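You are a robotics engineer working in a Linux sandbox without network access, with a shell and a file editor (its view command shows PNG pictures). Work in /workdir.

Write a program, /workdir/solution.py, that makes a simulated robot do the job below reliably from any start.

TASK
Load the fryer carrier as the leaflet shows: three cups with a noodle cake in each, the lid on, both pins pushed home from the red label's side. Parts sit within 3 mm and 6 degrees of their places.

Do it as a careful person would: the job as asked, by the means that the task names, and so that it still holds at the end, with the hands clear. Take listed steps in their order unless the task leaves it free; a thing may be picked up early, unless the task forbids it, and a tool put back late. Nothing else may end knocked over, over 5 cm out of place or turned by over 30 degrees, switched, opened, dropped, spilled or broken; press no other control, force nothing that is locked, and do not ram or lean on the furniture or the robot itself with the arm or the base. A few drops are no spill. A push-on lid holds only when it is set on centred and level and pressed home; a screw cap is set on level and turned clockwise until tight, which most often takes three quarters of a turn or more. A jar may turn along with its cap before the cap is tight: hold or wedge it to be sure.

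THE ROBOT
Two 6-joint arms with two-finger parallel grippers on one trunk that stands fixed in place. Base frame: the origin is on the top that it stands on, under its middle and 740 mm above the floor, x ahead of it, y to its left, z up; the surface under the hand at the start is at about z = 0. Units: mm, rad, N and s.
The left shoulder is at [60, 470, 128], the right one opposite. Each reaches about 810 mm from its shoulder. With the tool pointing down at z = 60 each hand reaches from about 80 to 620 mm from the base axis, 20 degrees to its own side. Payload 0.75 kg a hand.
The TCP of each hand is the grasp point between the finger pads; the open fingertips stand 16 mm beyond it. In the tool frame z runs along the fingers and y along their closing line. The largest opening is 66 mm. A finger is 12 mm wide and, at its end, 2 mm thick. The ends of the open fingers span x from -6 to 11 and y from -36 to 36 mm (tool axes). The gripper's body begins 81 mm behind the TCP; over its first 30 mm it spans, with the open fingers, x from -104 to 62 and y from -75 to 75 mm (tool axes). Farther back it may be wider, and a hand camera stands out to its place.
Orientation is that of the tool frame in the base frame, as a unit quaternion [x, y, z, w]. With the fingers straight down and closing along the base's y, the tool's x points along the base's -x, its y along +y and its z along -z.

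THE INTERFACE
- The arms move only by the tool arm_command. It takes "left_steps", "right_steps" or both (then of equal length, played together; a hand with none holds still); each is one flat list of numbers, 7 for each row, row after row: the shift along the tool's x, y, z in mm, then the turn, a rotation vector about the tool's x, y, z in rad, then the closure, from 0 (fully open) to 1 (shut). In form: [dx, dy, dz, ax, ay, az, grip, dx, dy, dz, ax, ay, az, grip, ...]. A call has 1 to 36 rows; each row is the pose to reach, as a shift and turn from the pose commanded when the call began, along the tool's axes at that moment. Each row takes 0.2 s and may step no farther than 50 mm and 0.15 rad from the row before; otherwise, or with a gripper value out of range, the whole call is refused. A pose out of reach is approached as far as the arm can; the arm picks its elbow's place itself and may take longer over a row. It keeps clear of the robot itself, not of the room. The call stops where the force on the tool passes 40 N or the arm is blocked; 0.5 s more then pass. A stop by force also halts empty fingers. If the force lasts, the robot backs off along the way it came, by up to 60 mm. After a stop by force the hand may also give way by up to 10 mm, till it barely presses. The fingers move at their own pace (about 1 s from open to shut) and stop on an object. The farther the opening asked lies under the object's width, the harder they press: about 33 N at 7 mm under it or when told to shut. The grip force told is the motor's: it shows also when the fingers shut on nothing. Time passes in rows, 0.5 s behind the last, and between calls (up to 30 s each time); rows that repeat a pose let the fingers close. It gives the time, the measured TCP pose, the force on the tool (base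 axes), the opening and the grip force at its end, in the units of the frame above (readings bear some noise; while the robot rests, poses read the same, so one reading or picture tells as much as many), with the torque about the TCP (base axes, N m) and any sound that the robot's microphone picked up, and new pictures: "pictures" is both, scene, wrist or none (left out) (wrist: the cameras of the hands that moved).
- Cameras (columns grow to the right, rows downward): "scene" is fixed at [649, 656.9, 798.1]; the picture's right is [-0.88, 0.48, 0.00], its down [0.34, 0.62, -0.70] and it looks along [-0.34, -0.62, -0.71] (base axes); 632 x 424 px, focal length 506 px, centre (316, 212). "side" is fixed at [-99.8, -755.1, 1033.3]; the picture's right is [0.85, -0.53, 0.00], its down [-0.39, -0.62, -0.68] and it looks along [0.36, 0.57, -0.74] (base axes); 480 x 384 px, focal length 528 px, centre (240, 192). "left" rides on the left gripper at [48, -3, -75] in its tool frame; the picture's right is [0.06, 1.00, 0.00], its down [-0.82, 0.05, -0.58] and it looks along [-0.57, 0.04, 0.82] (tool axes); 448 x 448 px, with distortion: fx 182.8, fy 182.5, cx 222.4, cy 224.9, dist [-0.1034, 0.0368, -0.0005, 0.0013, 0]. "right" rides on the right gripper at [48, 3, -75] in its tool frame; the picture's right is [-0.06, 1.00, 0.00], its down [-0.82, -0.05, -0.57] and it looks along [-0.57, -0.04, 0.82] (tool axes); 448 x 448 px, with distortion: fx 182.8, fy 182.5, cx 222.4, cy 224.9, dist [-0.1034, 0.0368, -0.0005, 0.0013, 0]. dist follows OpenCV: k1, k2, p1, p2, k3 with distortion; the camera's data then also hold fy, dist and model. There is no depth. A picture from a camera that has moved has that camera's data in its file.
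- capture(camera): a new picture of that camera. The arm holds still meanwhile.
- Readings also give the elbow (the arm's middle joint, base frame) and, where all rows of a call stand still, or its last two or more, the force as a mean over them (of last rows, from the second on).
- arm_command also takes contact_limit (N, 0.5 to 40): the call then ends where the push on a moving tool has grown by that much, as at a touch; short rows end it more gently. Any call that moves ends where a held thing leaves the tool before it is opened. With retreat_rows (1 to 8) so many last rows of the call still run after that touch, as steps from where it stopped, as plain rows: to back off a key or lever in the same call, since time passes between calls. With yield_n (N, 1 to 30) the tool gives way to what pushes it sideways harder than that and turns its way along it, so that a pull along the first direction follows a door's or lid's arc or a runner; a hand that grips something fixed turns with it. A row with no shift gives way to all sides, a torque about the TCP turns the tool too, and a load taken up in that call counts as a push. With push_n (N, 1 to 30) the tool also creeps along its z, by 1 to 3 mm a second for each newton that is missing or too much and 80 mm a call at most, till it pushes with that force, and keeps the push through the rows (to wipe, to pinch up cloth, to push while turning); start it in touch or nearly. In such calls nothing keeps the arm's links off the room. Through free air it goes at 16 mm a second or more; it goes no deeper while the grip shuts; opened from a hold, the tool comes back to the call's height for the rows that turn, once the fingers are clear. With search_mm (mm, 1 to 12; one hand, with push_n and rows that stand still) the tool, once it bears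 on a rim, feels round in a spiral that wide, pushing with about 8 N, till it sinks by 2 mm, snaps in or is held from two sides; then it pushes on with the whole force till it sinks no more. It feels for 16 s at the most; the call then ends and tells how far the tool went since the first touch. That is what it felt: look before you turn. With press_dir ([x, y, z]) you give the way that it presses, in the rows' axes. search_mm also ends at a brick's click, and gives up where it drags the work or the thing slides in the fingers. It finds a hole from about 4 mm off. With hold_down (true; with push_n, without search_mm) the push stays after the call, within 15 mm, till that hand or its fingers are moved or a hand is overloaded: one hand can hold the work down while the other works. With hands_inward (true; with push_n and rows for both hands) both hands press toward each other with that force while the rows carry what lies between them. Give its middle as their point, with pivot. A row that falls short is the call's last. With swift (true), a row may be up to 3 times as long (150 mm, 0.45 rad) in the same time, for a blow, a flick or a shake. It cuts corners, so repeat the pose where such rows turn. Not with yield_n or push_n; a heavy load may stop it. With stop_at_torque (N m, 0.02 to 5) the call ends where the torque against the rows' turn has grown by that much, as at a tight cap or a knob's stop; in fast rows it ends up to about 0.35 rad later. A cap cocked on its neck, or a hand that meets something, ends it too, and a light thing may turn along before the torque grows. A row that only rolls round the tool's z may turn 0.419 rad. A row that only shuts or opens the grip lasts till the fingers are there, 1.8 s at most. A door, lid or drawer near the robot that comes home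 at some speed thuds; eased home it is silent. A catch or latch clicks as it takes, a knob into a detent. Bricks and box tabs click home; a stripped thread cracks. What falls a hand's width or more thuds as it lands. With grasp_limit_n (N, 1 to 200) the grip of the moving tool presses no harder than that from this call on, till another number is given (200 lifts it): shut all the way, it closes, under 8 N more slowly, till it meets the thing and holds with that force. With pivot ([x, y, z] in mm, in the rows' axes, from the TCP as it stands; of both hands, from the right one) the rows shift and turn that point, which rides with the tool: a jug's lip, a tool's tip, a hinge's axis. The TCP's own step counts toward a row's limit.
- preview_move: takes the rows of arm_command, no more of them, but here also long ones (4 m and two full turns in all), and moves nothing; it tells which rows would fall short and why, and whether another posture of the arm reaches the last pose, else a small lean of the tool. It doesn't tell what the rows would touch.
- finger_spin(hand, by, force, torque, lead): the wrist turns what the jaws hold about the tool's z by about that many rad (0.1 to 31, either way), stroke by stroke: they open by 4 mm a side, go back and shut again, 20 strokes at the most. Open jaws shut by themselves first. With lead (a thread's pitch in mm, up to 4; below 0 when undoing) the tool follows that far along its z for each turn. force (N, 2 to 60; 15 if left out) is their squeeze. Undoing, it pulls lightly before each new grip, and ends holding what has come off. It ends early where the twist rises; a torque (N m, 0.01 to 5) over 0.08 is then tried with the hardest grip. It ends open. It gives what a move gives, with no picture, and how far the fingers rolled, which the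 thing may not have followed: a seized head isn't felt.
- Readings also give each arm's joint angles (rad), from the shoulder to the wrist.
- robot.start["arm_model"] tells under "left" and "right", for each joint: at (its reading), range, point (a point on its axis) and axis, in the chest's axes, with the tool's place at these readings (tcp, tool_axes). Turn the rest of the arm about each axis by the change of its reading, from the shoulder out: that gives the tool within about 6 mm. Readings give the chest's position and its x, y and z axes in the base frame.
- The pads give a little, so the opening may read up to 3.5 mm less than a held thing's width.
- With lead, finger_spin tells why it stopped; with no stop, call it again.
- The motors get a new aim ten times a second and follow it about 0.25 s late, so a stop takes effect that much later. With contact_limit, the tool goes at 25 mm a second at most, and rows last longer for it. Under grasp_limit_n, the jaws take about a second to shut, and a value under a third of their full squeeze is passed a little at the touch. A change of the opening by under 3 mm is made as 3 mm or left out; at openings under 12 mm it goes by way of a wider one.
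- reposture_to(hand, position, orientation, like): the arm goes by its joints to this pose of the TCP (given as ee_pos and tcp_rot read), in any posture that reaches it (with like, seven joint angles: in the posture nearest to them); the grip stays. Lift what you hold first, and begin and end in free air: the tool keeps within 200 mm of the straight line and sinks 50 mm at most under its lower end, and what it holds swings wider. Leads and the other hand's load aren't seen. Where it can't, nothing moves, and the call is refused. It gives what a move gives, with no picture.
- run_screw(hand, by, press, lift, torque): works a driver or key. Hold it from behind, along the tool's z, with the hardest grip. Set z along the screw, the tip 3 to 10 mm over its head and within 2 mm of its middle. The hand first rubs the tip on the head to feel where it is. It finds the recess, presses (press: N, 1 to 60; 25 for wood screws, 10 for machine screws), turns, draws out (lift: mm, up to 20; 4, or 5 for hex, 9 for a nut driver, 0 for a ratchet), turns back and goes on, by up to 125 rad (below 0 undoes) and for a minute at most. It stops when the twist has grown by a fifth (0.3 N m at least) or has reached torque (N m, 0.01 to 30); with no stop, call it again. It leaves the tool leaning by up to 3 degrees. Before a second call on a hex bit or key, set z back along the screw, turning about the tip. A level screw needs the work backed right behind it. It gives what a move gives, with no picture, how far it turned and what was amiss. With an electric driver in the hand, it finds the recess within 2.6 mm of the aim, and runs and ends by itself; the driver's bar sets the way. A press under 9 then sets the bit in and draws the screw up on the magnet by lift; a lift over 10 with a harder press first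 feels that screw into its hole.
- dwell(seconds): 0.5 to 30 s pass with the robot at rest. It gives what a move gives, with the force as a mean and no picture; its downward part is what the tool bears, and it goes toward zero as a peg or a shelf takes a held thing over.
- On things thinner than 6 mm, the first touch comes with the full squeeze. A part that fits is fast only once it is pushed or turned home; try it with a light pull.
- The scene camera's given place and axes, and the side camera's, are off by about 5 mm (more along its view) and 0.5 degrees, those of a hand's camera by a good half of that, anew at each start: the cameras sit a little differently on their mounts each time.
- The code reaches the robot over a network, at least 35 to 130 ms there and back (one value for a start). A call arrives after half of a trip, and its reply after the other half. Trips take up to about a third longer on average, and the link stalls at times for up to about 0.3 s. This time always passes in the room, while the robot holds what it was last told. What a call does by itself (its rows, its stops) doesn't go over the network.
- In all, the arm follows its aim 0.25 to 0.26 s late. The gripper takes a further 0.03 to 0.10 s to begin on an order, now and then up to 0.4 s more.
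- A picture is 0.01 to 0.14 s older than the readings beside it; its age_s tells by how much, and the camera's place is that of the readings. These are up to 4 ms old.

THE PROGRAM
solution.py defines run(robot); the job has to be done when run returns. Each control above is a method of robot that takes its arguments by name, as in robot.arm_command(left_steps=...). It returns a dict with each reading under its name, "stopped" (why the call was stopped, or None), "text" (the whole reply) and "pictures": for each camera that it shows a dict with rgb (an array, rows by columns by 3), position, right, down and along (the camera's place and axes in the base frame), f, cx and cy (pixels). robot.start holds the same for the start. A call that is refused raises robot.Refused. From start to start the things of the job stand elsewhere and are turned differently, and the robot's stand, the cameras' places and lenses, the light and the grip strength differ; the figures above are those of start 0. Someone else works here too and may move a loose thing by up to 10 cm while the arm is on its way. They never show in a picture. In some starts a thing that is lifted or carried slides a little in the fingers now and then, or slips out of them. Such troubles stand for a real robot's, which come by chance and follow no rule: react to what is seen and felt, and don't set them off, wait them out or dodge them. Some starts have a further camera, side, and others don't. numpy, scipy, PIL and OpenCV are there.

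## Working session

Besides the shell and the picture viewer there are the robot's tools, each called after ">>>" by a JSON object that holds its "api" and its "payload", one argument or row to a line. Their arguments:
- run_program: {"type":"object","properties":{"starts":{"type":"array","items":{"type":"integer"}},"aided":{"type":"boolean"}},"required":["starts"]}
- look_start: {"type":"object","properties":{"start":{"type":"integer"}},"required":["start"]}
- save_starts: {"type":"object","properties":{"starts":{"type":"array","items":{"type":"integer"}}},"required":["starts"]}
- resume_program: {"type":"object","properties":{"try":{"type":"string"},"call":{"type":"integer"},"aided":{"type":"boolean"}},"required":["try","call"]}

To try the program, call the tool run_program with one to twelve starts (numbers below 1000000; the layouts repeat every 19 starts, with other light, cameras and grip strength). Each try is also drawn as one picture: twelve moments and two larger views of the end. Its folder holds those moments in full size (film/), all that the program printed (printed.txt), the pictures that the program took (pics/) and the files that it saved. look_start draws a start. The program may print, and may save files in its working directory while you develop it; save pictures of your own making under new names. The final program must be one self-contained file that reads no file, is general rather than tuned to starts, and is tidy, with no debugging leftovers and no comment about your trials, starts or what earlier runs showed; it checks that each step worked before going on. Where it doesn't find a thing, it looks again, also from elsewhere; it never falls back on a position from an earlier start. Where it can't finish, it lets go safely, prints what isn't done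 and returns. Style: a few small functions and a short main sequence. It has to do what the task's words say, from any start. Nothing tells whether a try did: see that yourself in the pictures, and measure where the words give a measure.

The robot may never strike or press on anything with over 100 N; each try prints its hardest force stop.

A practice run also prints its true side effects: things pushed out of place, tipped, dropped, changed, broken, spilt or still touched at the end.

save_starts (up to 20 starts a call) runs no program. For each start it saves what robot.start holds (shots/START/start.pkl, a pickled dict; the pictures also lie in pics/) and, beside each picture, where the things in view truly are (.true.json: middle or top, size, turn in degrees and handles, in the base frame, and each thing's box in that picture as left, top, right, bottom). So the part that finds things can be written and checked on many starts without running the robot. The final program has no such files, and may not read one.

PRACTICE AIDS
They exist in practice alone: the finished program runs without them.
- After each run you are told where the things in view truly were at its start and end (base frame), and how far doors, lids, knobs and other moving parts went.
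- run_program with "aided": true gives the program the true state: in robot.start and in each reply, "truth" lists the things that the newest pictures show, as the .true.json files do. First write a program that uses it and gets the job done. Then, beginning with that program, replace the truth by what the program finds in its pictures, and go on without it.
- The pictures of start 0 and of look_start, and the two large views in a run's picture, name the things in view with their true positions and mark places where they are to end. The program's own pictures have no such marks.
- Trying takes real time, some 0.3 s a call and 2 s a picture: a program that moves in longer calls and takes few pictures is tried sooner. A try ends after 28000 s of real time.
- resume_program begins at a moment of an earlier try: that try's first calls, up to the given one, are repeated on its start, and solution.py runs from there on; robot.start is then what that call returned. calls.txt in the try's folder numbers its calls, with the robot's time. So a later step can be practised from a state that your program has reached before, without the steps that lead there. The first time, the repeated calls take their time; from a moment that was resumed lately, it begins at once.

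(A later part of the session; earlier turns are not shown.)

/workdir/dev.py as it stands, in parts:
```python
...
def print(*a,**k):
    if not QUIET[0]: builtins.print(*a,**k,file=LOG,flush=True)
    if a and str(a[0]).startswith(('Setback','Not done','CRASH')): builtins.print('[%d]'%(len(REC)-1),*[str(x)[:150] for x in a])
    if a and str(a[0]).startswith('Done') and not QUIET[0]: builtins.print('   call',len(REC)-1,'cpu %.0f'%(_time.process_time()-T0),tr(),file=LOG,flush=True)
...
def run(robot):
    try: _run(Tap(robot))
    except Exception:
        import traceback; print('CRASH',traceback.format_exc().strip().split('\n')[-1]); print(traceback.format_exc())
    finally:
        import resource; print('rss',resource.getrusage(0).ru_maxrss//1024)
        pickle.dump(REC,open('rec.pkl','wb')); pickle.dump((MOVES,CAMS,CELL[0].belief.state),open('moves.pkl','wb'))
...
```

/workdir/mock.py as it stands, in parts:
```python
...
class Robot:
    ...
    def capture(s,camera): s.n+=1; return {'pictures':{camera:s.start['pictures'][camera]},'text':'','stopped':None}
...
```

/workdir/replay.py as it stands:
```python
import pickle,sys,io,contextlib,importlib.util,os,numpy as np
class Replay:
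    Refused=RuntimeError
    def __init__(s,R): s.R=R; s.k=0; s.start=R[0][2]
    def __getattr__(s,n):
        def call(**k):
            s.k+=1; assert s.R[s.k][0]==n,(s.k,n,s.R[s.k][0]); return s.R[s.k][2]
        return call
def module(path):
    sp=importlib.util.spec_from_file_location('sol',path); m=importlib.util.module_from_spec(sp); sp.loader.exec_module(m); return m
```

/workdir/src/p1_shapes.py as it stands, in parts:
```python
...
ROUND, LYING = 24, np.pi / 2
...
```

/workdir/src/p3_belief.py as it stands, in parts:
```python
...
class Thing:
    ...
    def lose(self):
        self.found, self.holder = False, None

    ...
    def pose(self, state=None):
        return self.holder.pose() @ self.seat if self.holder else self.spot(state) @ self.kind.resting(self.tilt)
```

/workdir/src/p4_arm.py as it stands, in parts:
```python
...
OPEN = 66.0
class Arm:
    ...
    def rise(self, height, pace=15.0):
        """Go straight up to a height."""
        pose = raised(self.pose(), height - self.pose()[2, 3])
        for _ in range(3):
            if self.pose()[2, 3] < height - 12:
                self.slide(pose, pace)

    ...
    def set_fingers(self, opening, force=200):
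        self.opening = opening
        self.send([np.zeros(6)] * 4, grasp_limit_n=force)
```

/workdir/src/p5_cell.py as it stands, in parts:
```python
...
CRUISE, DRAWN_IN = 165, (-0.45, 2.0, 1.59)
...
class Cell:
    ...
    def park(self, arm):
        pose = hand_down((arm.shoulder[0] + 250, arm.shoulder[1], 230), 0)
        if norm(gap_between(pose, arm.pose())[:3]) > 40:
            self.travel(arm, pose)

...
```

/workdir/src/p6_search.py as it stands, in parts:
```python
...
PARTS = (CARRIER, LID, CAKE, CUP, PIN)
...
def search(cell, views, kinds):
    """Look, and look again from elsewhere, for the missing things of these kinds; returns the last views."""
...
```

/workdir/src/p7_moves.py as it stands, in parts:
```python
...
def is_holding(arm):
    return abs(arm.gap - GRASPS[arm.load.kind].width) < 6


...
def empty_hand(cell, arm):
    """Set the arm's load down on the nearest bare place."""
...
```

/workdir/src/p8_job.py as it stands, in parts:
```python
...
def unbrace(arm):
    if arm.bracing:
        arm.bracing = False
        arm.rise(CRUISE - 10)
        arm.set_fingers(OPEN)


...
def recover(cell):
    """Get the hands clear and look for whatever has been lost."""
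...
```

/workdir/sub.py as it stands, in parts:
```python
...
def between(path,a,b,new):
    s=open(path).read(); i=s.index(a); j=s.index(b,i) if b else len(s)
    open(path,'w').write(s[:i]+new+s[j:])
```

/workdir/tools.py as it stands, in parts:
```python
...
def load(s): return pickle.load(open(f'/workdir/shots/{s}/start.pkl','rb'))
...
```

```bash
cd /workdir && cat src/p7_moves.py
```

```text
# ---------------------------------------------------------------- choosing grasps

# Height and heading of the pinch on the part, the width felt, the opening, the force, and the height over
# its seat at which the part is lined up.
Grasp = collections.namedtuple("Grasp", "height heading width opening force entry")
GRASPS = {CUP: Grasp(33, 0, 55, OPEN, 22, 20), CAKE: Grasp(27, 0, 40, OPEN, 3, 48),
          LID: Grasp(17, np.pi / 2, 15.6, 40, 200, 31), PIN: Grasp(1.5, 0, 17.5, 31, 200, 0)}
PINCH = frame((2.5, 0, 10))
PITCHES = (0.05, 0.25, 0.45, 0.62, 0.78, 0.9)
# A way to have a part at its goal, and a plan to pick a part up for that way.
Way = collections.namedtuple("Way", "cost arm grip spot tilt roll brace", defaults=(None, 0, 0, None))
Plan = collections.namedtuple("Plan", "cost way thing grip")


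def grip_on(kind, pitch, reverse=False):
    """The tool's pose in the part's frame."""
    return hand_down((0, 0, GRASPS[kind].height), GRASPS[kind].heading + np.pi * reverse, pitch) @ inv(PINCH)


def effort(cell, arm, pose, gap, ignore=(), lean=False):
    """How awkward a pose of the hand is; infinite where it can't be taken. With lean it may be tilted to reach."""
    stretch = arm.stretch(pose)
    joints = arm.solve(pose) if 150 < stretch < STRETCH + (25 if lean else -5) and pose[2, 2] < -0.3 else None
    if joints is None or arm.solve(raised(pose, CRUISE - pose[2, 3]), joints) is None:
        return np.inf
    hull = arm.hull(joints, gap)
    room = cell.clearance(hull, ignore)
    if room < 1:
        return np.inf
    cramp = max(10 - distance_to(hull, drum(108, 0, 98, *arm.shoulder[:2])).min(), 0) / 3
    strain = max(stretch - 520, 0) / 30 + max(stretch - STRETCH, 0) / 4 + abs(joints[3]) + (joints[5] / 2.7) ** 6
    doubt = sum(2 * np.exp(-norm(joints - posture) ** 2 / 0.25) for posture in arm.troubled)
    return 10 / room + cramp + strain + doubt + np.arccos(-pose[2, 2])


def best_turn(cell, arm, thing, pose, grip, lean=False):
    """The easiest way to have the part at a pose with this grip: its effort, and the turn about the upright."""
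    turns = [flat(0, 0, 0, 2 * np.pi * k / thing.kind.turns) for k in range(thing.kind.turns)]
    gap = GRASPS[thing.kind].opening
    return cheapest((effort(cell, arm, pose @ turn @ grip, gap, [thing], lean), turn) for turn in turns)


def holds_on(cell, kind):
    """Each arm with each grip that it may take on a part."""
    pitches = (-0.45, -0.25) * (kind is PIN) + PITCHES
    return [(arm, grip_on(kind, pitch, reverse)) for arm in cell.arms for pitch in pitches
            for reverse in {False, kind is PIN}]


def ways_to(cell, thing, spot, holds, tilt=0):
    pose = spot @ thing.kind.resting(tilt)
    ways = [Way(best_turn(cell, arm, thing, pose, grip)[0], arm, grip, spot, tilt) for arm, grip in holds]
    return [way for way in ways if way.cost < np.inf]


def plan_pick(cell, thing, pose, ways):
    best = Plan(np.inf, None, thing, None)
    for way in sorted(ways, key=lambda way: way.cost):
        if way.cost < best.cost:
            cost, turn = best_turn(cell, way.arm, thing, pose, way.grip, lean=True)
            best = cheapest([best, Plan(way.cost + cost, way, thing, turn @ way.grip)])
    return best


def free_spots(cell, thing):
    """Bare places for the part, first those that both arms reach best."""
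    places = sorted(itertools.product(range(70, 500, 30), range(-300, 301, 30)),
                    key=lambda place: max(norm(place - arm.shoulder[:2]) for arm in cell.arms))
    for place, yaw in itertools.product(places, thing.kind.yaws(0, np.pi / 4)):
        if cell.room_for(thing.kind, flat(*place, 0, yaw), [thing]) > 25:
            yield flat(*place, 0, yaw)


def plan_relay(cell, things, ways):
    """The pick that brings a part to a spot from which it can go one of the ways; its cost is that of both moves."""
    options, kind = [], things[0].kind
    for spot in itertools.islice(free_spots(cell, things[0]), 400):
        onward = plan_pick(cell, things[0], spot @ kind.resting(), ways).cost
        if onward < np.inf:
            there = ways_to(cell, things[0], spot, holds_on(cell, kind))
            plan = cheapest(plan_pick(cell, thing, thing.pose(), there) for thing in things)
            options.append(plan._replace(cost=plan.cost + onward))
        if len(options) >= 16:
            break
    return cheapest(options)


def plan_turn(cell, thing):
    """The pick that sets a tipped part upright or, where there is none, lays it so that there is."""
    holds = [(arm, grip_on(thing.kind, side * pitch)) for arm in cell.arms for side in (1, -1)
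             for pitch in (0.62, 0.78, 0.9, 1.05, LYING, 2.36)]
    spots = list(itertools.islice(free_spots(cell, thing), 0, 40, 10))
    upright, lying = [way for spot in spots for way in ways_to(cell, thing, spot, holds)], []
    plan = plan_pick(cell, thing, thing.pose(), upright)
    for spot, yaw in itertools.product(spots if plan.cost > 8 else (), thing.kind.yaws(LYING, np.pi / 3)):
        spot = spot @ flat(0, 0, 0, yaw)
        onward = plan_pick(cell, thing, spot @ thing.kind.resting(LYING), upright).cost
        if onward < 8:
            lying += [way._replace(cost=way.cost + onward) for way in ways_to(cell, thing, spot, holds, LYING)]
    return cheapest([plan, plan_pick(cell, thing, thing.pose(), lying)])


# ---------------------------------------------------------------- handling

def is_holding(arm):
    return abs(arm.gap - GRASPS[arm.load.kind].width) < 6


def check_load(cell, arm, view, play=(0.4, 0.4, 0.4), sliding=3):
    """Measure how the part sits in the fingers: as grasped or slid down, unless a turn fits clearly better."""
    thing, guess, fits = arm.load, arm.pose() @ arm.grasped, []
    pinch, down = inv(arm.grasped) @ PINCH, np.r_[guess[2, :3], 0, 0, 0]
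    for margin, cov in ((0, moved_spread(pinch, spread(play, (1, 0.7, 1))) + sliding ** 2 * np.outer(down, down)),
                        (0.12, moved_spread(pinch, spread((7, 0.4, 7), (1, 15, 1))))):
        pose, score = cell.measure(view, thing, guess, cov)
        if score > GOOD:
            fits.append((margin - score, margin, inv(arm.pose()) @ pose))
    if not fits or not is_holding(arm):
        raise Setback(f"the {thing.kind.name} has slipped")
    _, turned, thing.seat = cheapest(fits)
    if turned or not sliding:
        arm.grasped = thing.seat


def look(cell, arm, thing, shift=4, degrees=2):
    """Check the hand's load and the place of a thing on the table in a new picture."""
    view = cell.capture(arm)
    if arm.load:
        check_load(cell, arm, view)
    if shown_length(view, thing) > 5 and not (cell.observe(view, thing, shift, degrees)
                                              or cell.observe(view, thing, 12, 8)):
        thing.lose()
        raise Setback(f"the {thing.kind.name} is not where it was")
    return view


def lower(arm, pose, within=1.5):
    """Go down to a pose without overshooting it; False if the hand is held up."""
    if arm.pose()[2, 3] > pose[2, 3] + 12:
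        arm.slide(raised(pose, 7), 6)
    for _ in range(4):
        arm.slide(pose, 4)
        if arm.pose()[2, 3] < pose[2, 3] + within:
            return True
    return False


def pick(cell, plan):
    arm, thing, grasp = plan.way.arm, plan.thing, GRASPS[plan.thing.kind]
    over = carry(thing.pose(), thing.kind.points)[:, 2].max() - (thing.pose() @ plan.grip @ PINCH)[2, 3] + 18
    cell.go_above(arm, thing.pose() @ plan.grip)
    arm.set_fingers(grasp.opening)
    planned = thing.pose()
    look(cell, arm, thing, 6, 4)
    arm.slide(raised(thing.pose() @ plan.grip, over + 15), 20)
    look(cell, arm, thing)
    pose = thing.pose() @ plan.grip
    if norm((thing.pose() - planned)[:3, 3]) > 3 and effort(cell, arm, pose, arm.gap, [thing], True) == np.inf:
        raise Setback(f"the {thing.kind.name} needs another grasp")
    arm.settle(raised(pose, over), (1.5, 1.5, 4))
    if not lower(arm, pose, 2):
        raise Setback(f"the hand doesn't get down to the {thing.kind.name}")
    arm.settle(pose, (2, 2, 2), 3)
    arm.set_fingers(0, grasp.force)
    if abs(arm.gap - grasp.width) > 5:
        raise Setback(f"the {thing.kind.name} was missed")
    arm.load, arm.grasped = thing, twist(step_of(inv(arm.pose()) @ pose) * (1, 0, 1, 0, 1, 0)) @ inv(plan.grip)
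    thing.attach(arm, arm.grasped)
    check_load(cell, arm, cell.capture(arm), (1.5, 0.4, 1), 0)
    arm.rise(pose[2, 3] + 40, 8)


def feel_in(arm, pose):
    """Go down to a pose just inside an opening, circling where the part is held up on the rim."""
    for radius in (2, 3.5):
        arm.slide(pose, 3)
        if arm.pose()[2, 3] > pose[2, 3] + 3.5:
            arm.wiggle(radius)
        if arm.pose()[2, 3] <= pose[2, 3] + 3.5:
            return True
    return False


def let_go(arm):
    grasp = GRASPS[arm.load.kind]
    arm.set_fingers(grasp.opening)
    if grasp.width + 10 < arm.gap < grasp.opening - 5:
        arm.set_fingers(arm.gap - 3)
    arm.load = None
    arm.rise(arm.pose()[2, 3] + 65)


def put_down(cell, arm, spot, tilt=0):
    thing, pose = arm.load, spot @ arm.load.kind.resting(tilt)
    pose = pose @ best_turn(cell, arm, thing, pose, inv(thing.seat))[1]
    cell.go_above(arm, pose @ inv(thing.seat))
    arm.slide(raised(pose @ inv(thing.seat), 30), 15)
    check_load(cell, arm, cell.capture(arm))
    lower(arm, raised(pose @ inv(thing.seat), -0.5))
    thing.put(spot, 4, 3, tilt)
    let_go(arm)


def move(cell, plan):
    if not plan.way:
        raise Setback(f"no way to move the {plan.thing.kind.name}")
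    pick(cell, plan)
    put_down(cell, plan.way.arm, plan.way.spot, plan.way.tilt)


def empty_hand(cell, arm):
    """Set the arm's load down on the nearest bare place."""
    if arm.load:
        spots = sorted(free_spots(cell, arm.load), key=lambda spot: norm((spot - arm.pose())[:2, 3]))
        for tilt, spot in itertools.product((0, LYING), spots):
            if cheapest(ways_to(cell, arm.load, spot, [(arm, inv(arm.load.seat))], tilt))[0] < 5:
                return put_down(cell, arm, spot, tilt)
        raise Setback(f"no room to set the {arm.load.kind.name} down")


def stand_up(cell, thing):
    """Look at a part that fell from close by, and turn it until it is seen to stand upright."""
    for _ in range(3):
        arm = cell.nearest_arm(thing.pose())
        if not confirm(cell, [cell.capture(arm) for _ in visit(cell, arm, thing)], thing, thing.spot()):
            break
        if not thing.tilt:
            thing.dropped = False
            return
        while thing.tilt:
            move(cell, plan_turn(cell, thing))
    raise Setback(f"the {thing.kind.name} doesn't stand upright")


def fetch(cell, kind, ways_for):
    """Get a part into a hand, held for one of the ways that ways_for(holds) gives; returns that way."""
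    for arm in cell.arms:
        if arm.load and arm.load.kind is kind and not arm.load.dropped:
            if ways := ways_for([(arm, inv(arm.load.seat))]):
                return cheapest(ways)
        empty_hand(cell, arm)
    loose = [thing for thing in cell.known(kind) if not thing.holder]
    for thing in loose:
        if thing.dropped:
            stand_up(cell, thing)
    ways = ways_for(holds_on(cell, kind))
    if not loose or not ways:
        raise Setback(f"the {kind.name}'s place is out of reach" if loose else f"no {kind.name} is found")
    plan = cheapest(plan_pick(cell, thing, thing.pose(), ways) for thing in loose)
    if plan.cost > cheapest(ways).cost + 4 and (relay := plan_relay(cell, loose, ways))[0] + 1.5 < plan.cost:
        move(cell, relay)
        plan = plan_pick(cell, relay.thing, relay.thing.pose(), ways)
    if not plan.way:
        raise Setback(f"no way to reach the {kind.name}")
    pick(cell, plan)
    return plan.way
```

```bash
cd /workdir && cat src/p8_job.py; cat dev.py
```

```text
# ---------------------------------------------------------------- the steps of the job

MIDDLE = (280, 0)


def pin_seat(y, depth=SHANK, roll=0):
    return frame((depth - 8 - PIN_TIP, y, HOLE), (roll, 0, 0))


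def depth_of(seat):
    return seat[0, 3] + 8 + PIN_TIP


def seated(cell, kind, y):
    return next((thing for thing in cell.known(kind)
                 if thing.holder is cell.carrier and abs(thing.seat[1, 3] - y) < 20), None)


def is_in_place(cell, view, thing):
    if thing.kind is CAKE:
        top = carry(inv(view.camera()) @ thing.pose(), circle(np.array((0, 0, 36)), 12)[:, :3])
        return view.shows(top).mean() > 0.6 and view.colour("yellow")[view.cells(top[view.shows(top)])].mean() > 0.5
    pose, score = cell.measure(view, thing, thing.pose(), spread(1.5, 1.5))
    off = step_of(inv(thing.pose()) @ pose)
    return score > GOOD and norm(off[:2]) < 5 and abs(off[2]) < 7 and norm(off[3:5]) < 0.1


def sits_at(cell, arm, thing, seat, from_here):
    """Whether a part is seen in its seat in the carrier, at once or from another side."""
    thing.attach(cell.carrier, seat)
    for _ in itertools.chain([None] * from_here, visit(cell, arm, thing)):
        if is_in_place(cell, look(cell, arm, cell.carrier), thing):
            return True
    thing.lose()
    return False


def bring(cell, kind, seat):
    """Bring a cup, a cake or the lid to its seat and let go of it; returns the arm and the part."""
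    lowest = cell.carrier.pose() @ raised(seat, 25 * (kind is CAKE))
    arm = fetch(cell, kind, functools.partial(ways_to, cell, Thing(Belief(), kind), lowest)).arm
    thing, entry = arm.load, GRASPS[kind].entry
    turn = best_turn(cell, arm, thing, lowest, inv(thing.seat))[1]

    def goal(above=0, aside=0):
        return cell.carrier.pose() @ flat(aside, 0, above) @ seat @ turn @ inv(thing.seat)

    cell.go_above(arm, goal(0, -70 * (kind is LID)))
    look(cell, arm, cell.carrier)
    if kind is LID:
        arm.slide(goal(max(entry + 10, arm.pose()[2, 3] - goal()[2, 3] - 15)), 15)
    arm.slide(goal(entry + 10), 15)
    look(cell, arm, cell.carrier)
    arm.settle(goal(entry), (0.8, 0.8, 2.5), 10)
    cell.carrier.loosen(1, 0.5)
    if kind is CAKE:
        release = goal(RIM + 5 - carry(goal(), hand_points(40))[:, 2].min())
        arrived = lower(arm, release, 3) and arm.settle(release, (1.2, 1.2, 2), 5)
        arrived = arrived or norm(gap_between(release, arm.pose())[:3]) < 3
    else:
        arrived = feel_in(arm, goal(entry - 13)) and lower(arm, goal(-1), 3)
        check_load(cell, arm, cell.capture(arm))
        arrived = arrived and (inv(cell.carrier.pose()) @ thing.pose())[2, 3] < seat[2, 3] + 4
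    if not arrived:
        raise Setback(f"the {kind.name} doesn't go in")
    thing.attach(cell.carrier, seat @ turn)
    let_go(arm)
    return arm, thing


def set_in(cell, kind, y, height):
    """Fill a seat, unless a part that got away already sits in it."""
    seat = flat(0, y, height)
    stray = seated(cell, kind, y) or next(iter(cell.missing(kind)), None)
    if not (stray and sits_at(cell, cell.nearest_arm(cell.carrier.pose() @ seat), stray, seat, False)):
        if not sits_at(cell, *bring(cell, kind, seat), seat, True):
            raise Setback(f"the {kind.name} doesn't sit in its place")


def braces(cell, arm, y):
    """Ways to press the shut fingers on the lid, the nearer to the post the better: cost, pose and hull."""
    tips, options = inv(frame(FINGER[1] * (1, 0, 1))), []
    points = [(0, along, RIM + (31 if abs(along) < 28 else 4)) for along in (-75, -42, -15, 15, 42, 75)]
    for point, heading, pitch in itertools.product(points, np.arange(12) * np.pi / 6, (0.2, 0.45, 0.65, 0.85)):
        grip = hand_down(point, heading, pitch) @ tips
        cost = effort(cell, arm, cell.carrier.pose() @ raised(grip, 8), 0) + abs(point[1] - y) / 35
        if cost < np.inf and (joints := arm.solve(cell.carrier.pose() @ grip)) is not None:
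            options.append((cost, grip, arm.hull(joints, 0)))
    return sorted(options, key=lambda option: option[0])


def ways_to_post(cell, y, holds):
    """Ways to feed a pin into the post while the other hand holds the carrier down."""
    ways, braces_of, gap = [], functools.cache(lambda arm: braces(cell, arm, y)), GRASPS[PIN].opening
    for (arm, grip), roll in itertools.product(holds, (0, -0.25, 0.25)):
        poses = [cell.carrier.pose() @ raised(pin_seat(y, depth, roll), up) @ grip
                 for depth, up in ((20, 0), (-12, 0), (-12, 70))]
        cost = max(effort(cell, arm, pose, gap) for pose in poses) + 6 * abs(roll) + 3 * (grip[0, 0] > 0)
        if cost < np.inf:
            hull, best = np.vstack([arm.hull(arm.solve(pose), gap) for pose in poses]), (np.inf,)
            for more, hold, other_hull in braces_of(cell.other(arm)):
                room = room_between(hull, other_hull) if more < best[0] else 0
                best = cheapest([best, (more + 10 / room if room > 1 else np.inf, hold)])
            ways += [Way(cost + best[0], arm, grip, roll=roll, brace=best[1])] if best[0] < np.inf else []
    return ways


def brace(cell, arm, grip):
    """Hold the carrier down by pressing the shut fingers on the lid."""
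    cell.go_above(arm, cell.carrier.pose() @ grip)
    look(cell, arm, cell.carrier)
    arm.set_fingers(0, 10)
    pose = cell.carrier.pose() @ grip
    arm.slide(raised(pose, 45), 15)
    arm.settle(raised(pose, 35), (3, 3, 5))
    arm.bracing = True
    lower(arm, pose, 2)
    arm.send([np.zeros(6)] * 10, push_n=25, hold_down=True, press_dir=[float(v) for v in -arm.pose()[2, :3]])
    cell.carrier.loosen(6, 1.5)


def unbrace(arm):
    if arm.bracing:
        arm.bracing = False
        arm.rise(CRUISE - 10)
        arm.set_fingers(OPEN)


def feed_pin(cell, arm, y, roll, lift):
    """Push the pin at its hole for as long as it advances, giving way up and down; returns how deep it got."""
    seat, depths = arm.load.seat, []

    def goal(depth):
        return cell.carrier.pose() @ raised(pin_seat(y, depth, roll), lift) @ inv(seat)

    def reached():
        return depth_of(inv(cell.carrier.pose()) @ arm.pose() @ seat)

    arm.settle(goal(-2.5), (1.2, 1.2, 0.7), 8, carry(seat, (PIN_TIP, 0, 0)))
    while True:
        for _ in range(2):
            arm.slide(goal(reached() + 3), 3)
        upward = cell.reply[arm.side + "_force"][2]
        lift += 0.3 * (np.clip(upward, -9, 9) - np.clip(upward, -4, 4))
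        look(cell, arm, cell.carrier)
        depths.append(reached())
        if norm(step_of(inv(seat) @ arm.load.seat)[3:]) > 0.25:
            raise Setback("the pin has turned in the fingers")
        missed = len(depths) > 1 and depths[-1] < 1.5
        if missed or depths[-1] > 18 or len(depths) > 3 and depths[-1] < depths[-4] + 2.5:
            return depths[-1]


def look_across(cell, arm):
    """Measure the held pin's height and slope, which its own hand's camera tells badly, with the other camera."""
    view, pin = cell.capture(cell.other(arm)), arm.load
    if shown_length(view, pin) > 40 and cell.observe(view, cell.carrier, 1, 0.5):
        pose, score = cell.measure(view, pin, pin.pose(), spread((1.5, 0.4, 2.5), (2, 5, 0.5)))
        if score > GOOD:
            pin.seat = inv(arm.pose()) @ pose


def draw_back(cell, arm):
    depth = depth_of(inv(cell.carrier.pose()) @ arm.pose() @ arm.grasped)
    arm.settle(flat(*cell.carrier.pose()[:2, 0] * -max(1.5 * depth + 9, 1)) @ arm.pose(), 2.5, 5)


def insert_pin(cell, arm, y, roll):
    """Put the pin so far into its post that the gripper can span its head and the post."""
    def before_hole(distance):
        return cell.carrier.pose() @ pin_seat(y, -distance, roll) @ inv(arm.load.seat)

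    cell.go_above(arm, before_hole(12))
    look(cell, arm, cell.carrier)
    arm.slide(raised(before_hole(12), 12), 15)
    arm.slide(before_hole(9), 3)
    for lift in (0, 2, -2, 4, -4):
        look(cell, arm, cell.carrier)
        look_across(cell, arm)
        try:
            depth = feed_pin(cell, arm, y, roll, lift)
        except Setback:
            draw_back(cell, arm)
            raise
        if depth > 12:
            arm.load.attach(cell.carrier, pin_seat(y, depth, roll))
            return let_go(arm)
        draw_back(cell, arm)
    raise Setback("the pin doesn't go in")


def plan_squeeze(cell, y, depth):
    """The arm and its pose on the carrier for one finger on the pin's head and one behind the post, over the hole."""
    span = 16 + PIN_HEAD + PIN_TIP - depth
    grips = [frame((8 - span / 2, y, HOLE), (tilt, 0, 0)) @ frame(turn=(0, -0.11, 0))
             @ hand_down((0, 0, 3), heading) @ frame((-3.5, 0, -16))
             for tilt in np.linspace(-0.75, 0.75, 11) for heading in (-np.pi / 2, np.pi / 2)]
    return cheapest((effort(cell, arm, cell.carrier.pose() @ grip, OPEN, cell.known(PIN)), arm, grip)
                    for arm in cell.arms for grip in grips)


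def close_on_carrier(cell, arm, grip, opening):
    """Bring the open fingers down to a pose on the carrier, and shut them."""
    cell.go_above(arm, cell.carrier.pose() @ grip)
    arm.set_fingers(opening)
    look(cell, arm, cell.carrier)
    arm.slide(raised(cell.carrier.pose() @ grip, 30), 15)
    look(cell, arm, cell.carrier)
    pose = cell.carrier.pose() @ grip
    arm.settle(raised(pose, 20), (1, 1, 2))
    lower(arm, raised(pose, 1), 1.5)
    arm.settle(pose, (1.5, 1.5, 0.9), 5)
    arm.set_fingers(0, 200)
    arm.send([np.zeros(6)] * 3)
    cell.carrier.loosen(4, 2)


def squeeze_pin(cell, pin, y):
    """Push the pin home; the fingers' gap and a picture tell that it is."""
    cost, arm, grip = plan_squeeze(cell, y, depth_of(pin.seat))
    if cost == np.inf:
        raise Setback("a pin is out of reach")
    close_on_carrier(cell, arm, grip, OPEN)
    gap = arm.gap
    arm.set_fingers(min(gap + 12, OPEN))
    arm.rise(arm.pose()[2, 3] + 45, 8)
    view = look(cell, arm, cell.carrier)
    pose, score = cell.measure(view, pin, cell.carrier.pose() @ pin_seat(y), spread((6, 1, 1), (12, 2, 2)))
    if score > GOOD:
        pin.seat = flat((inv(cell.carrier.pose()) @ pose)[0, 3], y, HOLE)
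    elif gap < 30:
        pin.lose()
    if score <= GOOD or not 38 < gap < 41.5 or depth_of(pin.seat) < SHANK - 2:
        raise Setback("the pin is not home")


def pin_effort(cell, posts, shift):
    """How awkward the worst of these posts would be with the carrier shifted."""
    cell.belief.state[cell.carrier.slot] += shift
    pose, riders = cell.carrier.pose(), [thing for thing in cell.things if cell.carrier in (thing, thing.holder)]
    cost = np.inf
    if not any(shift) or cell.room_for(CARRIER, pose, riders) > 8:
        cost = max(plan_squeeze(cell, y, 20)[0]
                   + (0 if seated(cell, PIN, y) else cheapest(ways_to_post(cell, y, holds_on(cell, PIN)))[0])
                   for y in posts)
        cost = min(cost, 100 + norm(pose[:2, 3] - MIDDLE))
    cell.belief.state[cell.carrier.slot] -= shift
    return cost


def ease_carrier(cell, posts):
    """Where a post can't be worked on well, draw the carrier a little way by the lid's knob."""
    cost, lid = pin_effort(cell, posts, np.zeros(3)), seated(cell, LID, 0)
    if cost < (100 if cell.carrier_drawn else 15):
        return
    shifts = [35 * np.array((np.cos(angle), np.sin(angle), 0)) for angle in np.arange(8) * np.pi / 4]
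    eased, shift = cheapest((pin_effort(cell, posts, shift), shift) for shift in shifts)
    if eased + 2 < cost:
        ways = ways_to(cell, lid, raised(frame(shift) @ lid.pose(), 10), holds_on(cell, LID))
        plan = plan_pick(cell, lid, lid.pose(), ways)
        if not plan.way:
            raise Setback("the carrier can't be drawn nearer")
        arm = plan.way.arm
        close_on_carrier(cell, arm, lid.seat @ plan.grip, GRASPS[LID].opening)
        arm.slide(frame(shift) @ arm.pose(), 4)
        cell.carrier.put(frame(shift) @ cell.carrier.pose(), 6, 4)
        cell.carrier_drawn = True
        arm.set_fingers(GRASPS[LID].opening)
        arm.rise(arm.pose()[2, 3] + 65)
        look(cell, arm, cell.carrier)


def lock(cell, y):
    for arm in cell.arms:
        empty_hand(cell, arm)
    ease_carrier(cell, [post for post in POSTS if post >= y])
    if not seated(cell, PIN, y):
        way = fetch(cell, PIN, functools.partial(ways_to_post, cell, y))
        brace(cell, cell.other(way.arm), way.brace)
        insert_pin(cell, way.arm, y, way.roll)
        cell.park(way.arm)
        unbrace(cell.other(way.arm))
    squeeze_pin(cell, seated(cell, PIN, y), y)


def get_ready(cell):
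    """Find everything, and calibrate both arms on the carrier."""
    for thing in cell.things:
        thing.lose()
    views = search(cell, [], (CARRIER,))
    identify(cell, views, (LEAFLET,))
    for arm in cell.arms:
        calibrate(cell, arm)
    identify(cell, views, (LEAFLET, DISH))
    search(cell, views, PARTS)


def recover(cell):
    """Get the hands clear and look for whatever has been lost."""
    cell.moved_last.troubled.append(cell.moved_last.joints)
    views = []
    for arm in sorted(cell.arms, key=lambda arm: arm.bracing):
        if arm.load and not is_holding(arm):
            arm.load.lose()
            arm.load.dropped, arm.load = arm.load.kind.turns == ROUND, None
        unbrace(arm)
        if not arm.load and arm.gap < OPEN - 5:
            arm.set_fingers(min(arm.gap + 15, OPEN))
        if arm.pose()[2, 3] < CRUISE + 20:
            arm.rise(CRUISE + 40)
            views.append(cell.capture(arm))
    return views


def withdraw(cell):
    for arm in cell.arms:
        empty_hand(cell, arm)
        cell.park(arm)


def attempt(cell, step, *arguments):
    """Try a step until it works; False if it never does."""
    for tries in range(7):
        try:
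            if tries:
                views = recover(cell)
                search(cell, views, PARTS) if step in (set_in, lock) else None
            step(cell, *arguments)
            return True
        except (Setback, cell.robot.Refused, np.linalg.LinAlgError) as trouble:
            print("Setback:", trouble)
    return False


def run(robot):
    cell = Cell(robot)
    for arm in cell.arms:
        find_fingers(cell, arm, View(robot.start["pictures"][arm.side], arm))
    steps = [("finding the parts", get_ready),
             *[(f"cup {k}", set_in, CUP, y, FLOOR) for k, y in enumerate(WELLS, 1)],
             *[(f"cake {k}", set_in, CAKE, y, FLOOR + 3.5) for k, y in enumerate(WELLS, 1)],
             ("lid", set_in, LID, 0, RIM),
             *[(f"pin {k}", lock, y) for k, y in enumerate(POSTS, 1)]]
    while steps and attempt(cell, *steps[0][1:]):
        print("Done:", steps.pop(0)[0])
    if steps:
        print("Not done:", ", ".join(step[0] for step in steps))
    attempt(cell, withdraw)
# ---- development aids
import pickle, time as _time, builtins, sys, os, inspect
REC=[]; OVER=[0]; QUIET=[False]; MOVES=[]; CAMS={}; TRUTH=[None]; CELL=[None]
LOG=open('log.txt','w'); T0=_time.process_time()
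def print(*a,**k):
    if not QUIET[0]: builtins.print(*a,**k,file=LOG,flush=True)
    if a and str(a[0]).startswith(('Setback','Not done','CRASH')): builtins.print('[%d]'%(len(REC)-1),*[str(x)[:150] for x in a])
    if a and str(a[0]).startswith('Done') and not QUIET[0]: builtins.print('   call',len(REC)-1,'cpu %.0f'%(_time.process_time()-T0),tr(),file=LOG,flush=True)
def tr(): return ' '.join('%s(%d,%d,%d|%d,%d)'%(t['name'][-4:].strip(),*t['centre'],t['yaw'],t['tilt']) for t in TRUTH[0] or [] if t['centre'][2]>24 and 'leaf' not in t['name'])
class Tap:
    def __init__(s,robot):
        s.robot=robot; s.start=robot.start; s.Refused=robot.Refused; s.n=0; s.pre=[]
        if robot.start.get('time_s',1)>0.01 and os.path.exists('/workdir/resume.txt'):
            run,n=open('/workdir/resume.txt').read().split()
            s.pre=pickle.load(open(f'/workdir/runs/{run}/rec.pkl','rb'))[:int(n)+1]; s.start=s.pre[0][2]
        REC.append(('start',{},s.start)); TRUTH[0]=s.start.get('truth')
    def __getattr__(s,name):
        f=getattr(s.robot,name)
        def call(**k):
            s.n+=1; QUIET[0]=s.n<len(s.pre)
            if QUIET[0]: assert s.pre[s.n][0]==name,('desync',s.n)
            r=s.pre[s.n][2] if QUIET[0] else f(**k); REC.append((name,k,r))
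            if r.get('truth') and r.get('pictures'): TRUTH[0]=r['truth']
            x=[l[:200] for l in r['text'].split('\n') if not l.startswith(('left_','right_','chest','time','truth','left joints','right joints','pictures','stops so far','taken'))]
            if x or r['stopped']: print('   [%d]'%s.n,x or r['stopped'])
            return r
        return call
np.set_printoptions(precision=1,suppress=True,linewidth=200)
def show(e): return '%s %s'%(np.round(e[:3],1),np.round(np.degrees(e[3:]),1))
_follow=Arm.follow
def follow_logged(self,course,**k):
    q0,p0=self.joints,self.play.copy()
    try: _follow(self,course,**k)
    finally: MOVES.append((len(REC)-1,self.side,q0,p0,np.array(course),self.joints,self.softness(self.joints)))
Arm.follow=follow_logged
_settle=Arm.settle
def settle_logged(self,pose,*a,**k):
    n=len(REC); r=_settle(self,pose,*a,**k); print('  settle',r,len(REC)-n,show(gap_between(self.pose(),pose))); return r
Arm.settle=settle_logged
_fing=Arm.set_fingers
def fing_logged(self,o,*a):
    _fing(self,o,*a)
    if o==0 or abs(self.gap-o)>2: print('  fingers [%d]'%(len(REC)-1),self.side,o,self.gap,self.cell.reply[self.side+'_finger_force'])
Arm.set_fingers=fing_logged
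_lower=lower
def lower(arm,pose,*a):
    n=len(REC); r=_lower(arm,pose,*a); print('  lower [%d]'%(len(REC)-1),r,len(REC)-n,show(gap_between(arm.pose(),pose)),arm.cell.reply[arm.side+'_force']); return r
_feel=feel_in
def feel_in(arm,pose):
    n=len(REC); r=_feel(arm,pose); print('  feel [%d]'%(len(REC)-1),r,len(REC)-n,show(gap_between(arm.pose(),pose)),arm.cell.reply[arm.side+'_force']); return r
_feed=feed_pin
def feed_pin(cell,arm,y,roll,lift):
    r=_feed(cell,arm,y,roll,lift); print('  feed [%d]'%(len(REC)-1),lift,'%.1f'%r); return r
_across=look_across
def look_across(cell,arm):
    p=arm.load.pose(); _across(cell,arm); q=arm.load.pose(); T=[t for t in TRUTH[0] or [] if 'pin' in t['name'] and norm(t['centre']-p[:3,3])<30]
    print('  across [%d]'%(len(REC)-1),'z,slope %.1f %.1f -> %.1f %.1f'%(carry(p,(17,0,0))[2],np.degrees(p[2,0]),carry(q,(17,0,0))[2],np.degrees(q[2,0])),[(t['centre'][2],t['tilt']) for t in T])
_chk=check_load
def check_load(cell,arm,view,*a):
    g=arm.grasped; _chk(cell,arm,view,*a); e=step_of(inv(PINCH)@arm.load.seat@inv(g)@PINCH)
    print('  load [%d]'%(len(REC)-1),arm.load.kind.name,'ref' if a else 'TURNED' if g is not arm.grasped else '',show(e))
_pe=pin_effort
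def pin_effort(cell,posts,shift):
    r=_pe(cell,posts,shift); print('  pin_effort',shift,'%.1f'%r); return r
_pick=pick
def pick(cell,plan):
    g=plan.thing.pose()@plan.grip
    print('PICK [%d]'%(len(REC)-1),plan.thing.kind.name,plan.way.arm.side,'cost %.1f'%plan.cost,g[:3,3],'pitch %.2f'%np.arccos(-g[2,2]),plan.way.arm.solve(g)); return _pick(cell,plan)
_capture=Cell.capture
def capture_logged(self,c):
    v=_capture(self,c); v.call=len(REC)-1; return v
Cell.capture=capture_logged
_fit=View.fit
def fit_logged(self,outline_at,layer,guess,cov):
    f=_fit(self,outline_at,layer,guess,cov)
    fr=sys._getframe(1); th=fr.f_locals.get('thing'); name=th.kind.name if th else '-'
    cam=self.camera(); OVER[0]+=1; call=getattr(self,'call',0); CAMS[call]=cam
    print('  fit %d [%d] %s %s %.2f len %d moved %s at %s'%(OVER[0],call,fr.f_code.co_name[:4],name,f.score,f.length,show(gap_between(cam@f.pose,cam@guess)),np.round((cam@f.pose)[:3,3],1)))
    if QUIET[0]: return f
    im=cv2.resize(self.picture['rgb'],None,fx=2,fy=2,interpolation=cv2.INTER_CUBIC)
    o=outline_at(f.pose); X=carry(f.pose,o[:,:3])
    for u in self.project(X[self.shows(X)]): cv2.circle(im,tuple(int(v) for v in np.round(u*2+.5)),1,(255,0,255),-1)
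    cv2.putText(im,'%d %s %.2f'%(OVER[0],name,f.score),(5,25),0,.8,(255,255,0),2)
    os.makedirs('ov',exist_ok=True); cv2.imwrite('ov/%03d.jpg'%OVER[0],im[:700,:,::-1] if self.arm else im[:,:,::-1],[1,80])
    return f
View.fit=fit_logged
def truth_pose(t):
    n=t['name']; c=np.array(t['centre']); a=np.radians(t['yaw'])
    if 'fryer' in n: return CARRIER,flat(c[0],c[1],0,a+np.pi/2)@flat(-74.5,0)
    if 'cup' in n: return CUP,flat(c[0],c[1],c[2]-23)
    if 'noodle' in n: return CAKE,flat(c[0],c[1],c[2]-18)
    if 'lid' in n: return LID,flat(c[0],c[1],c[2]-15.5,a+np.pi/2)
    if 'pin' in n: return PIN,flat(c[0],c[1],c[2],a+np.pi/2)@flat(-17,0)
    if 'dish' in n: return DISH,flat(c[0],c[1],0,a+np.pi/2)
    if 'leaflet' in n: return LEAFLET,flat(c[0],c[1],0,a+np.pi/2)
    return None,None
if os.path.exists('/workdir/stub_identify'):
    def identify(cell,views,kinds=None):
        T=[t for v in views for t in REC[v.call][2].get('truth',[])]
        for t in T[::-1]:
            k,p=truth_pose(t)
            free=[x for x in cell.things if x.kind is k and not x.found]
            if k in kinds and free and p[2,3]<12 and all(norm((o.pose()-p)[:2,3])>20 for o in cell.known(k)): free[0].put(p,4,3)
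_confirm=confirm
def confirm(cell,views,thing,pose):
    q=QUIET[0]; QUIET[0]=q or thing.dropped
    r=_confirm(cell,views,thing,pose); QUIET[0]=q; T=[truth_pose(t) for v in views for t in REC[v.call][2].get('truth',[])] if len(REC)>1 else []
    e=min([(norm((thing.pose()-p)[:2,3]),np.degrees(yaw_of(thing.pose()@inv(p)))) for k,p in T if k is thing.kind],default=(-1,0))
    print('CONFIRM [%d]'%(len(REC)-1),thing.kind.name,r,pose[:2,3],thing.pose()[:2,3],'%.0f'%np.degrees(yaw_of(thing.pose())),'err %.1f %.0f'%e if r else '','tilt %.1f'%thing.tilt); return r
_run=run
_cell=Cell.__init__
def cell_init(self,r): _cell(self,r); CELL[0]=self
Cell.__init__=cell_init
def run(robot):
    try: _run(Tap(robot))
    except Exception:
        import traceback; print('CRASH',traceback.format_exc().strip().split('\n')[-1]); print(traceback.format_exc())
    finally:
        import resource; print('rss',resource.getrusage(0).ru_maxrss//1024)
        pickle.dump(REC,open('rec.pkl','wb')); pickle.dump((MOVES,CAMS,CELL[0].belief.state),open('moves.pkl','wb'))
if os.path.exists('/workdir/survey_only'):
    def _run(robot):
        cell=Cell(robot)
        for arm in cell.arms: find_fingers(cell, arm, View(robot.start["pictures"][arm.side], arm))
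        get_ready(cell)
```

```bash
cd /workdir && cat sub.py && cat mock.py | head -120 && ls runs | tail -20
```

```text
def sub(path,*pairs):
    s=open(path).read()
    for a,b in pairs:
        assert a in s,(path,a)
        s=s.replace(a,b)
    open(path,'w').write(s)
def between(path,a,b,new):
    s=open(path).read(); i=s.index(a); j=s.index(b,i) if b else len(s)
    open(path,'w').write(s[:i]+new+s[j:])
# smoke test: ideal arms, vision stubbed; optional random setbacks.  mock.py FAULTRATE STARTS...
import sys,time,os,copy; os.environ['OMP_NUM_THREADS']=os.environ['OPENBLAS_NUM_THREADS']='1'
from replay import *; from tools import *; from numpy.linalg import inv,norm
os.makedirs('/tmp/m%d'%os.getpid(),exist_ok=True); os.chdir('/tmp/m%d'%os.getpid()); m=module('/workdir/solution.py')
rate=float(sys.argv[1]); rng=np.random.default_rng(int(time.time()))
class Robot:
    Refused=RuntimeError
    def __init__(s,n): s.start=load(n); s.r=dict(s.start); s.n=0
    def capture(s,camera): s.n+=1; return {'pictures':{camera:s.start['pictures'][camera]},'text':'','stopped':None}
    def dwell(s,seconds): return s.r
    def arm_command(s,**k):
        s.n+=1; cell=m.CELL[0]; r=dict(s.r); r['text']=''; r['stopped']=None; r['pictures']={}
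        for arm in cell.arms:
            rows=k.get(arm.side+'_steps')
            if rows is None: continue
            rows=np.reshape(rows,(-1,7)); assert len(rows)<=36
            d=np.diff(np.vstack([np.zeros(7),rows]),axis=0); assert norm(d[:,:3],axis=1).max()<=50 and norm(d[:,3:6],axis=1).max()<=.15
            q=arm.joints.copy(); p0=arm.chain(q)[0]
            for row in rows:
                for _ in range(4):
                    p,J,_=arm.chain(q); q=q+np.linalg.solve(J,m.gap_between(p0@m.twist(row[:6]),p))
            full=np.zeros(7); full[m.JOINTS]=q; r[arm.side+'_joint angles']=list(full)
            gap=66*(1-rows[-1,6]); tip=m.carry(arm.tool(q),(0,0,10))
            if gap<5:
                if r[arm.side+'_finger_gap']<64 and r.get(arm.side+'shut'): gap=r[arm.side+'_finger_gap']
                elif k.get('grasp_limit_n')!=10:
                    t=min([t for t in cell.known() if t.kind in m.GRASPS],key=lambda t:norm(m.carry(t.pose(),(0,0,m.GRASPS[t.kind].height))-tip))
                    gap=39.9 if t.kind is m.PIN and t.holder is cell.carrier and r[arm.side+'_finger_gap']>50 else m.GRASPS[t.kind].width
            r[arm.side+'shut']=rows[-1,6]>.95; r[arm.side+'_finger_gap']=gap
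        if rng.random()<rate/4: r['stopped']='stopped (mock)'
        s.r=r; return r
def fit(self,outline_at,layer,guess,cov):
    outline_at(guess); f=m.Fit(guess); f.length=200; f.score=np.float64(.7 if rng.random()>rate else .2); return f
m.View.fit=fit
m.Arm.softness=lambda s,j:np.array([np.zeros(6),np.full(6,1e-6)])
col=m.View.colour; m.View.colour=lambda s,n:np.ones(s.size[::-1])
for n in map(int,sys.argv[2:]):
    T=[m.truth_pose(t) for t in truth(n)]; where={}
    def identify(cell,views,kinds):
        for th in cell.things:
            if th.kind in kinds and not th.found:
                free=[p for k,p in T if k is th.kind and all(norm((o.pose()-p)[:2,3])>20 for o in cell.known(k))]
                if free: th.put(m.flat(*free[0][:2,3],0,m.yaw_of(free[0])),2,1)
    m.identify=identify; m.REC.clear(); r=Robot(n); t0=time.time(); m.LOG.seek(0); m.LOG.truncate()
    m.run(r); L=open('log.txt').read()
    print(n,'calls',r.n,'%.0fs'%(time.time()-t0),'DONE' if 'Done: pin 2' in L else 'FAIL',L[L.index('Traceback'):][-900:] if 'Traceback' in L else '',flush=True)
014_start59
014_start60
014_start63
014_start73
015_start76
015_start77
015_start78
015_start79
015_start80
015_start81
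015_start82
015_start83
016_start76
016_start77
016_start78
016_start79
016_start80
016_start81
016_start82
016_start83
```

```bash
cd /workdir && python3 - <<'E'
from sub import *
between('src/p8_job.py','def recover(cell):','def run(robot):','''def recover(cell):
    """Get the hands clear and look for whatever has been lost."""
    cell.moved_last.troubled.append(cell.moved_last.joints)
    views = []
    for arm in sorted(cell.arms, key=lambda arm: arm.bracing):
        if arm.load and not is_holding(arm):
            arm.load.lose()
            arm.load.dropped, arm.load = arm.load.kind.turns == ROUND, None
        unbrace(arm)
        if not arm.load and arm.gap < OPEN - 5:
            arm.set_fingers(min(arm.gap + 15, OPEN))
        if arm.pose()[2, 3] < CRUISE + 20:
            arm.rise(CRUISE + 40)
            views.append(cell.capture(arm))
    search(cell, views, PARTS)


def withdraw(cell):
    for arm in cell.arms:
        empty_hand(cell, arm)
        cell.park(arm)


def works(cell, step, *arguments):
    try:
        step(cell, *arguments)
    except (Setback, cell.robot.Refused, np.linalg.LinAlgError) as trouble:
        print("Setback:", trouble)
        return False
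    return True


def attempt(cell, step, *arguments):
    """Try a step until it works, recovering in between; False if it never does."""
    for _ in range(7):
        if works(cell, step, *arguments):
            return True
        if not any(works(cell, recover) for _ in range(3)):
            break
    return False


''')
E
./build.sh dev.py && timeout 550 python3 mock.py 0 0 8 && cat lg.sh res.py
```

```text
0 calls 373 41s DONE 
8 calls 375 36s DONE 
#!/bin/bash
# lg.sh RUN FROM TO : log lines between two call numbers
awk -v a=$2 -v b=$3 '{ if (match($0,/\[[0-9]+\]/)) c=substr($0,RSTART+1,RLENGTH-2)+0; if (c>=a && c<=b) print }' runs/$1/log.txt | cut -c1-${4:-200}
import sys,glob,pickle,os,re,numpy as np
# final state from the truth in an aided run's record
for d in sorted(glob.glob('/workdir/runs/'+sys.argv[1])):
    L=open(d+'/log.txt').read(); R=pickle.load(open(d+'/rec.pkl','rb'))
    T=[r[2]['truth'] for r in R if r[2].get('truth') and r[2].get('pictures')]
    o=[]
    if T:
        T=T[-1]; c=[t for t in T if 'fryer' in t['name']]
        if c:
            c=c[0]; a=np.radians(c['yaw']+90); M=np.array([[np.cos(a),np.sin(a)],[-np.sin(a),np.cos(a)]])
            for t in T:
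                p=M@(np.array(t['centre'][:2])-c['centre'][:2])+(74.5,0)
                if t is not c and 'leaf' not in t['name'] and t['centre'][2]>24: o.append('%s(%.0f,%.0f,%.0f|%.0f)'%(t['name'][-4:].strip(),*p,t['centre'][2],t['tilt']))
    print(os.path.basename(d),len(R),'cpu',re.findall(r'cpu (\d+)',L)[-1:], 'DONE' if 'Done: pin 2' in L else 'FAIL',' '.join(o))
```

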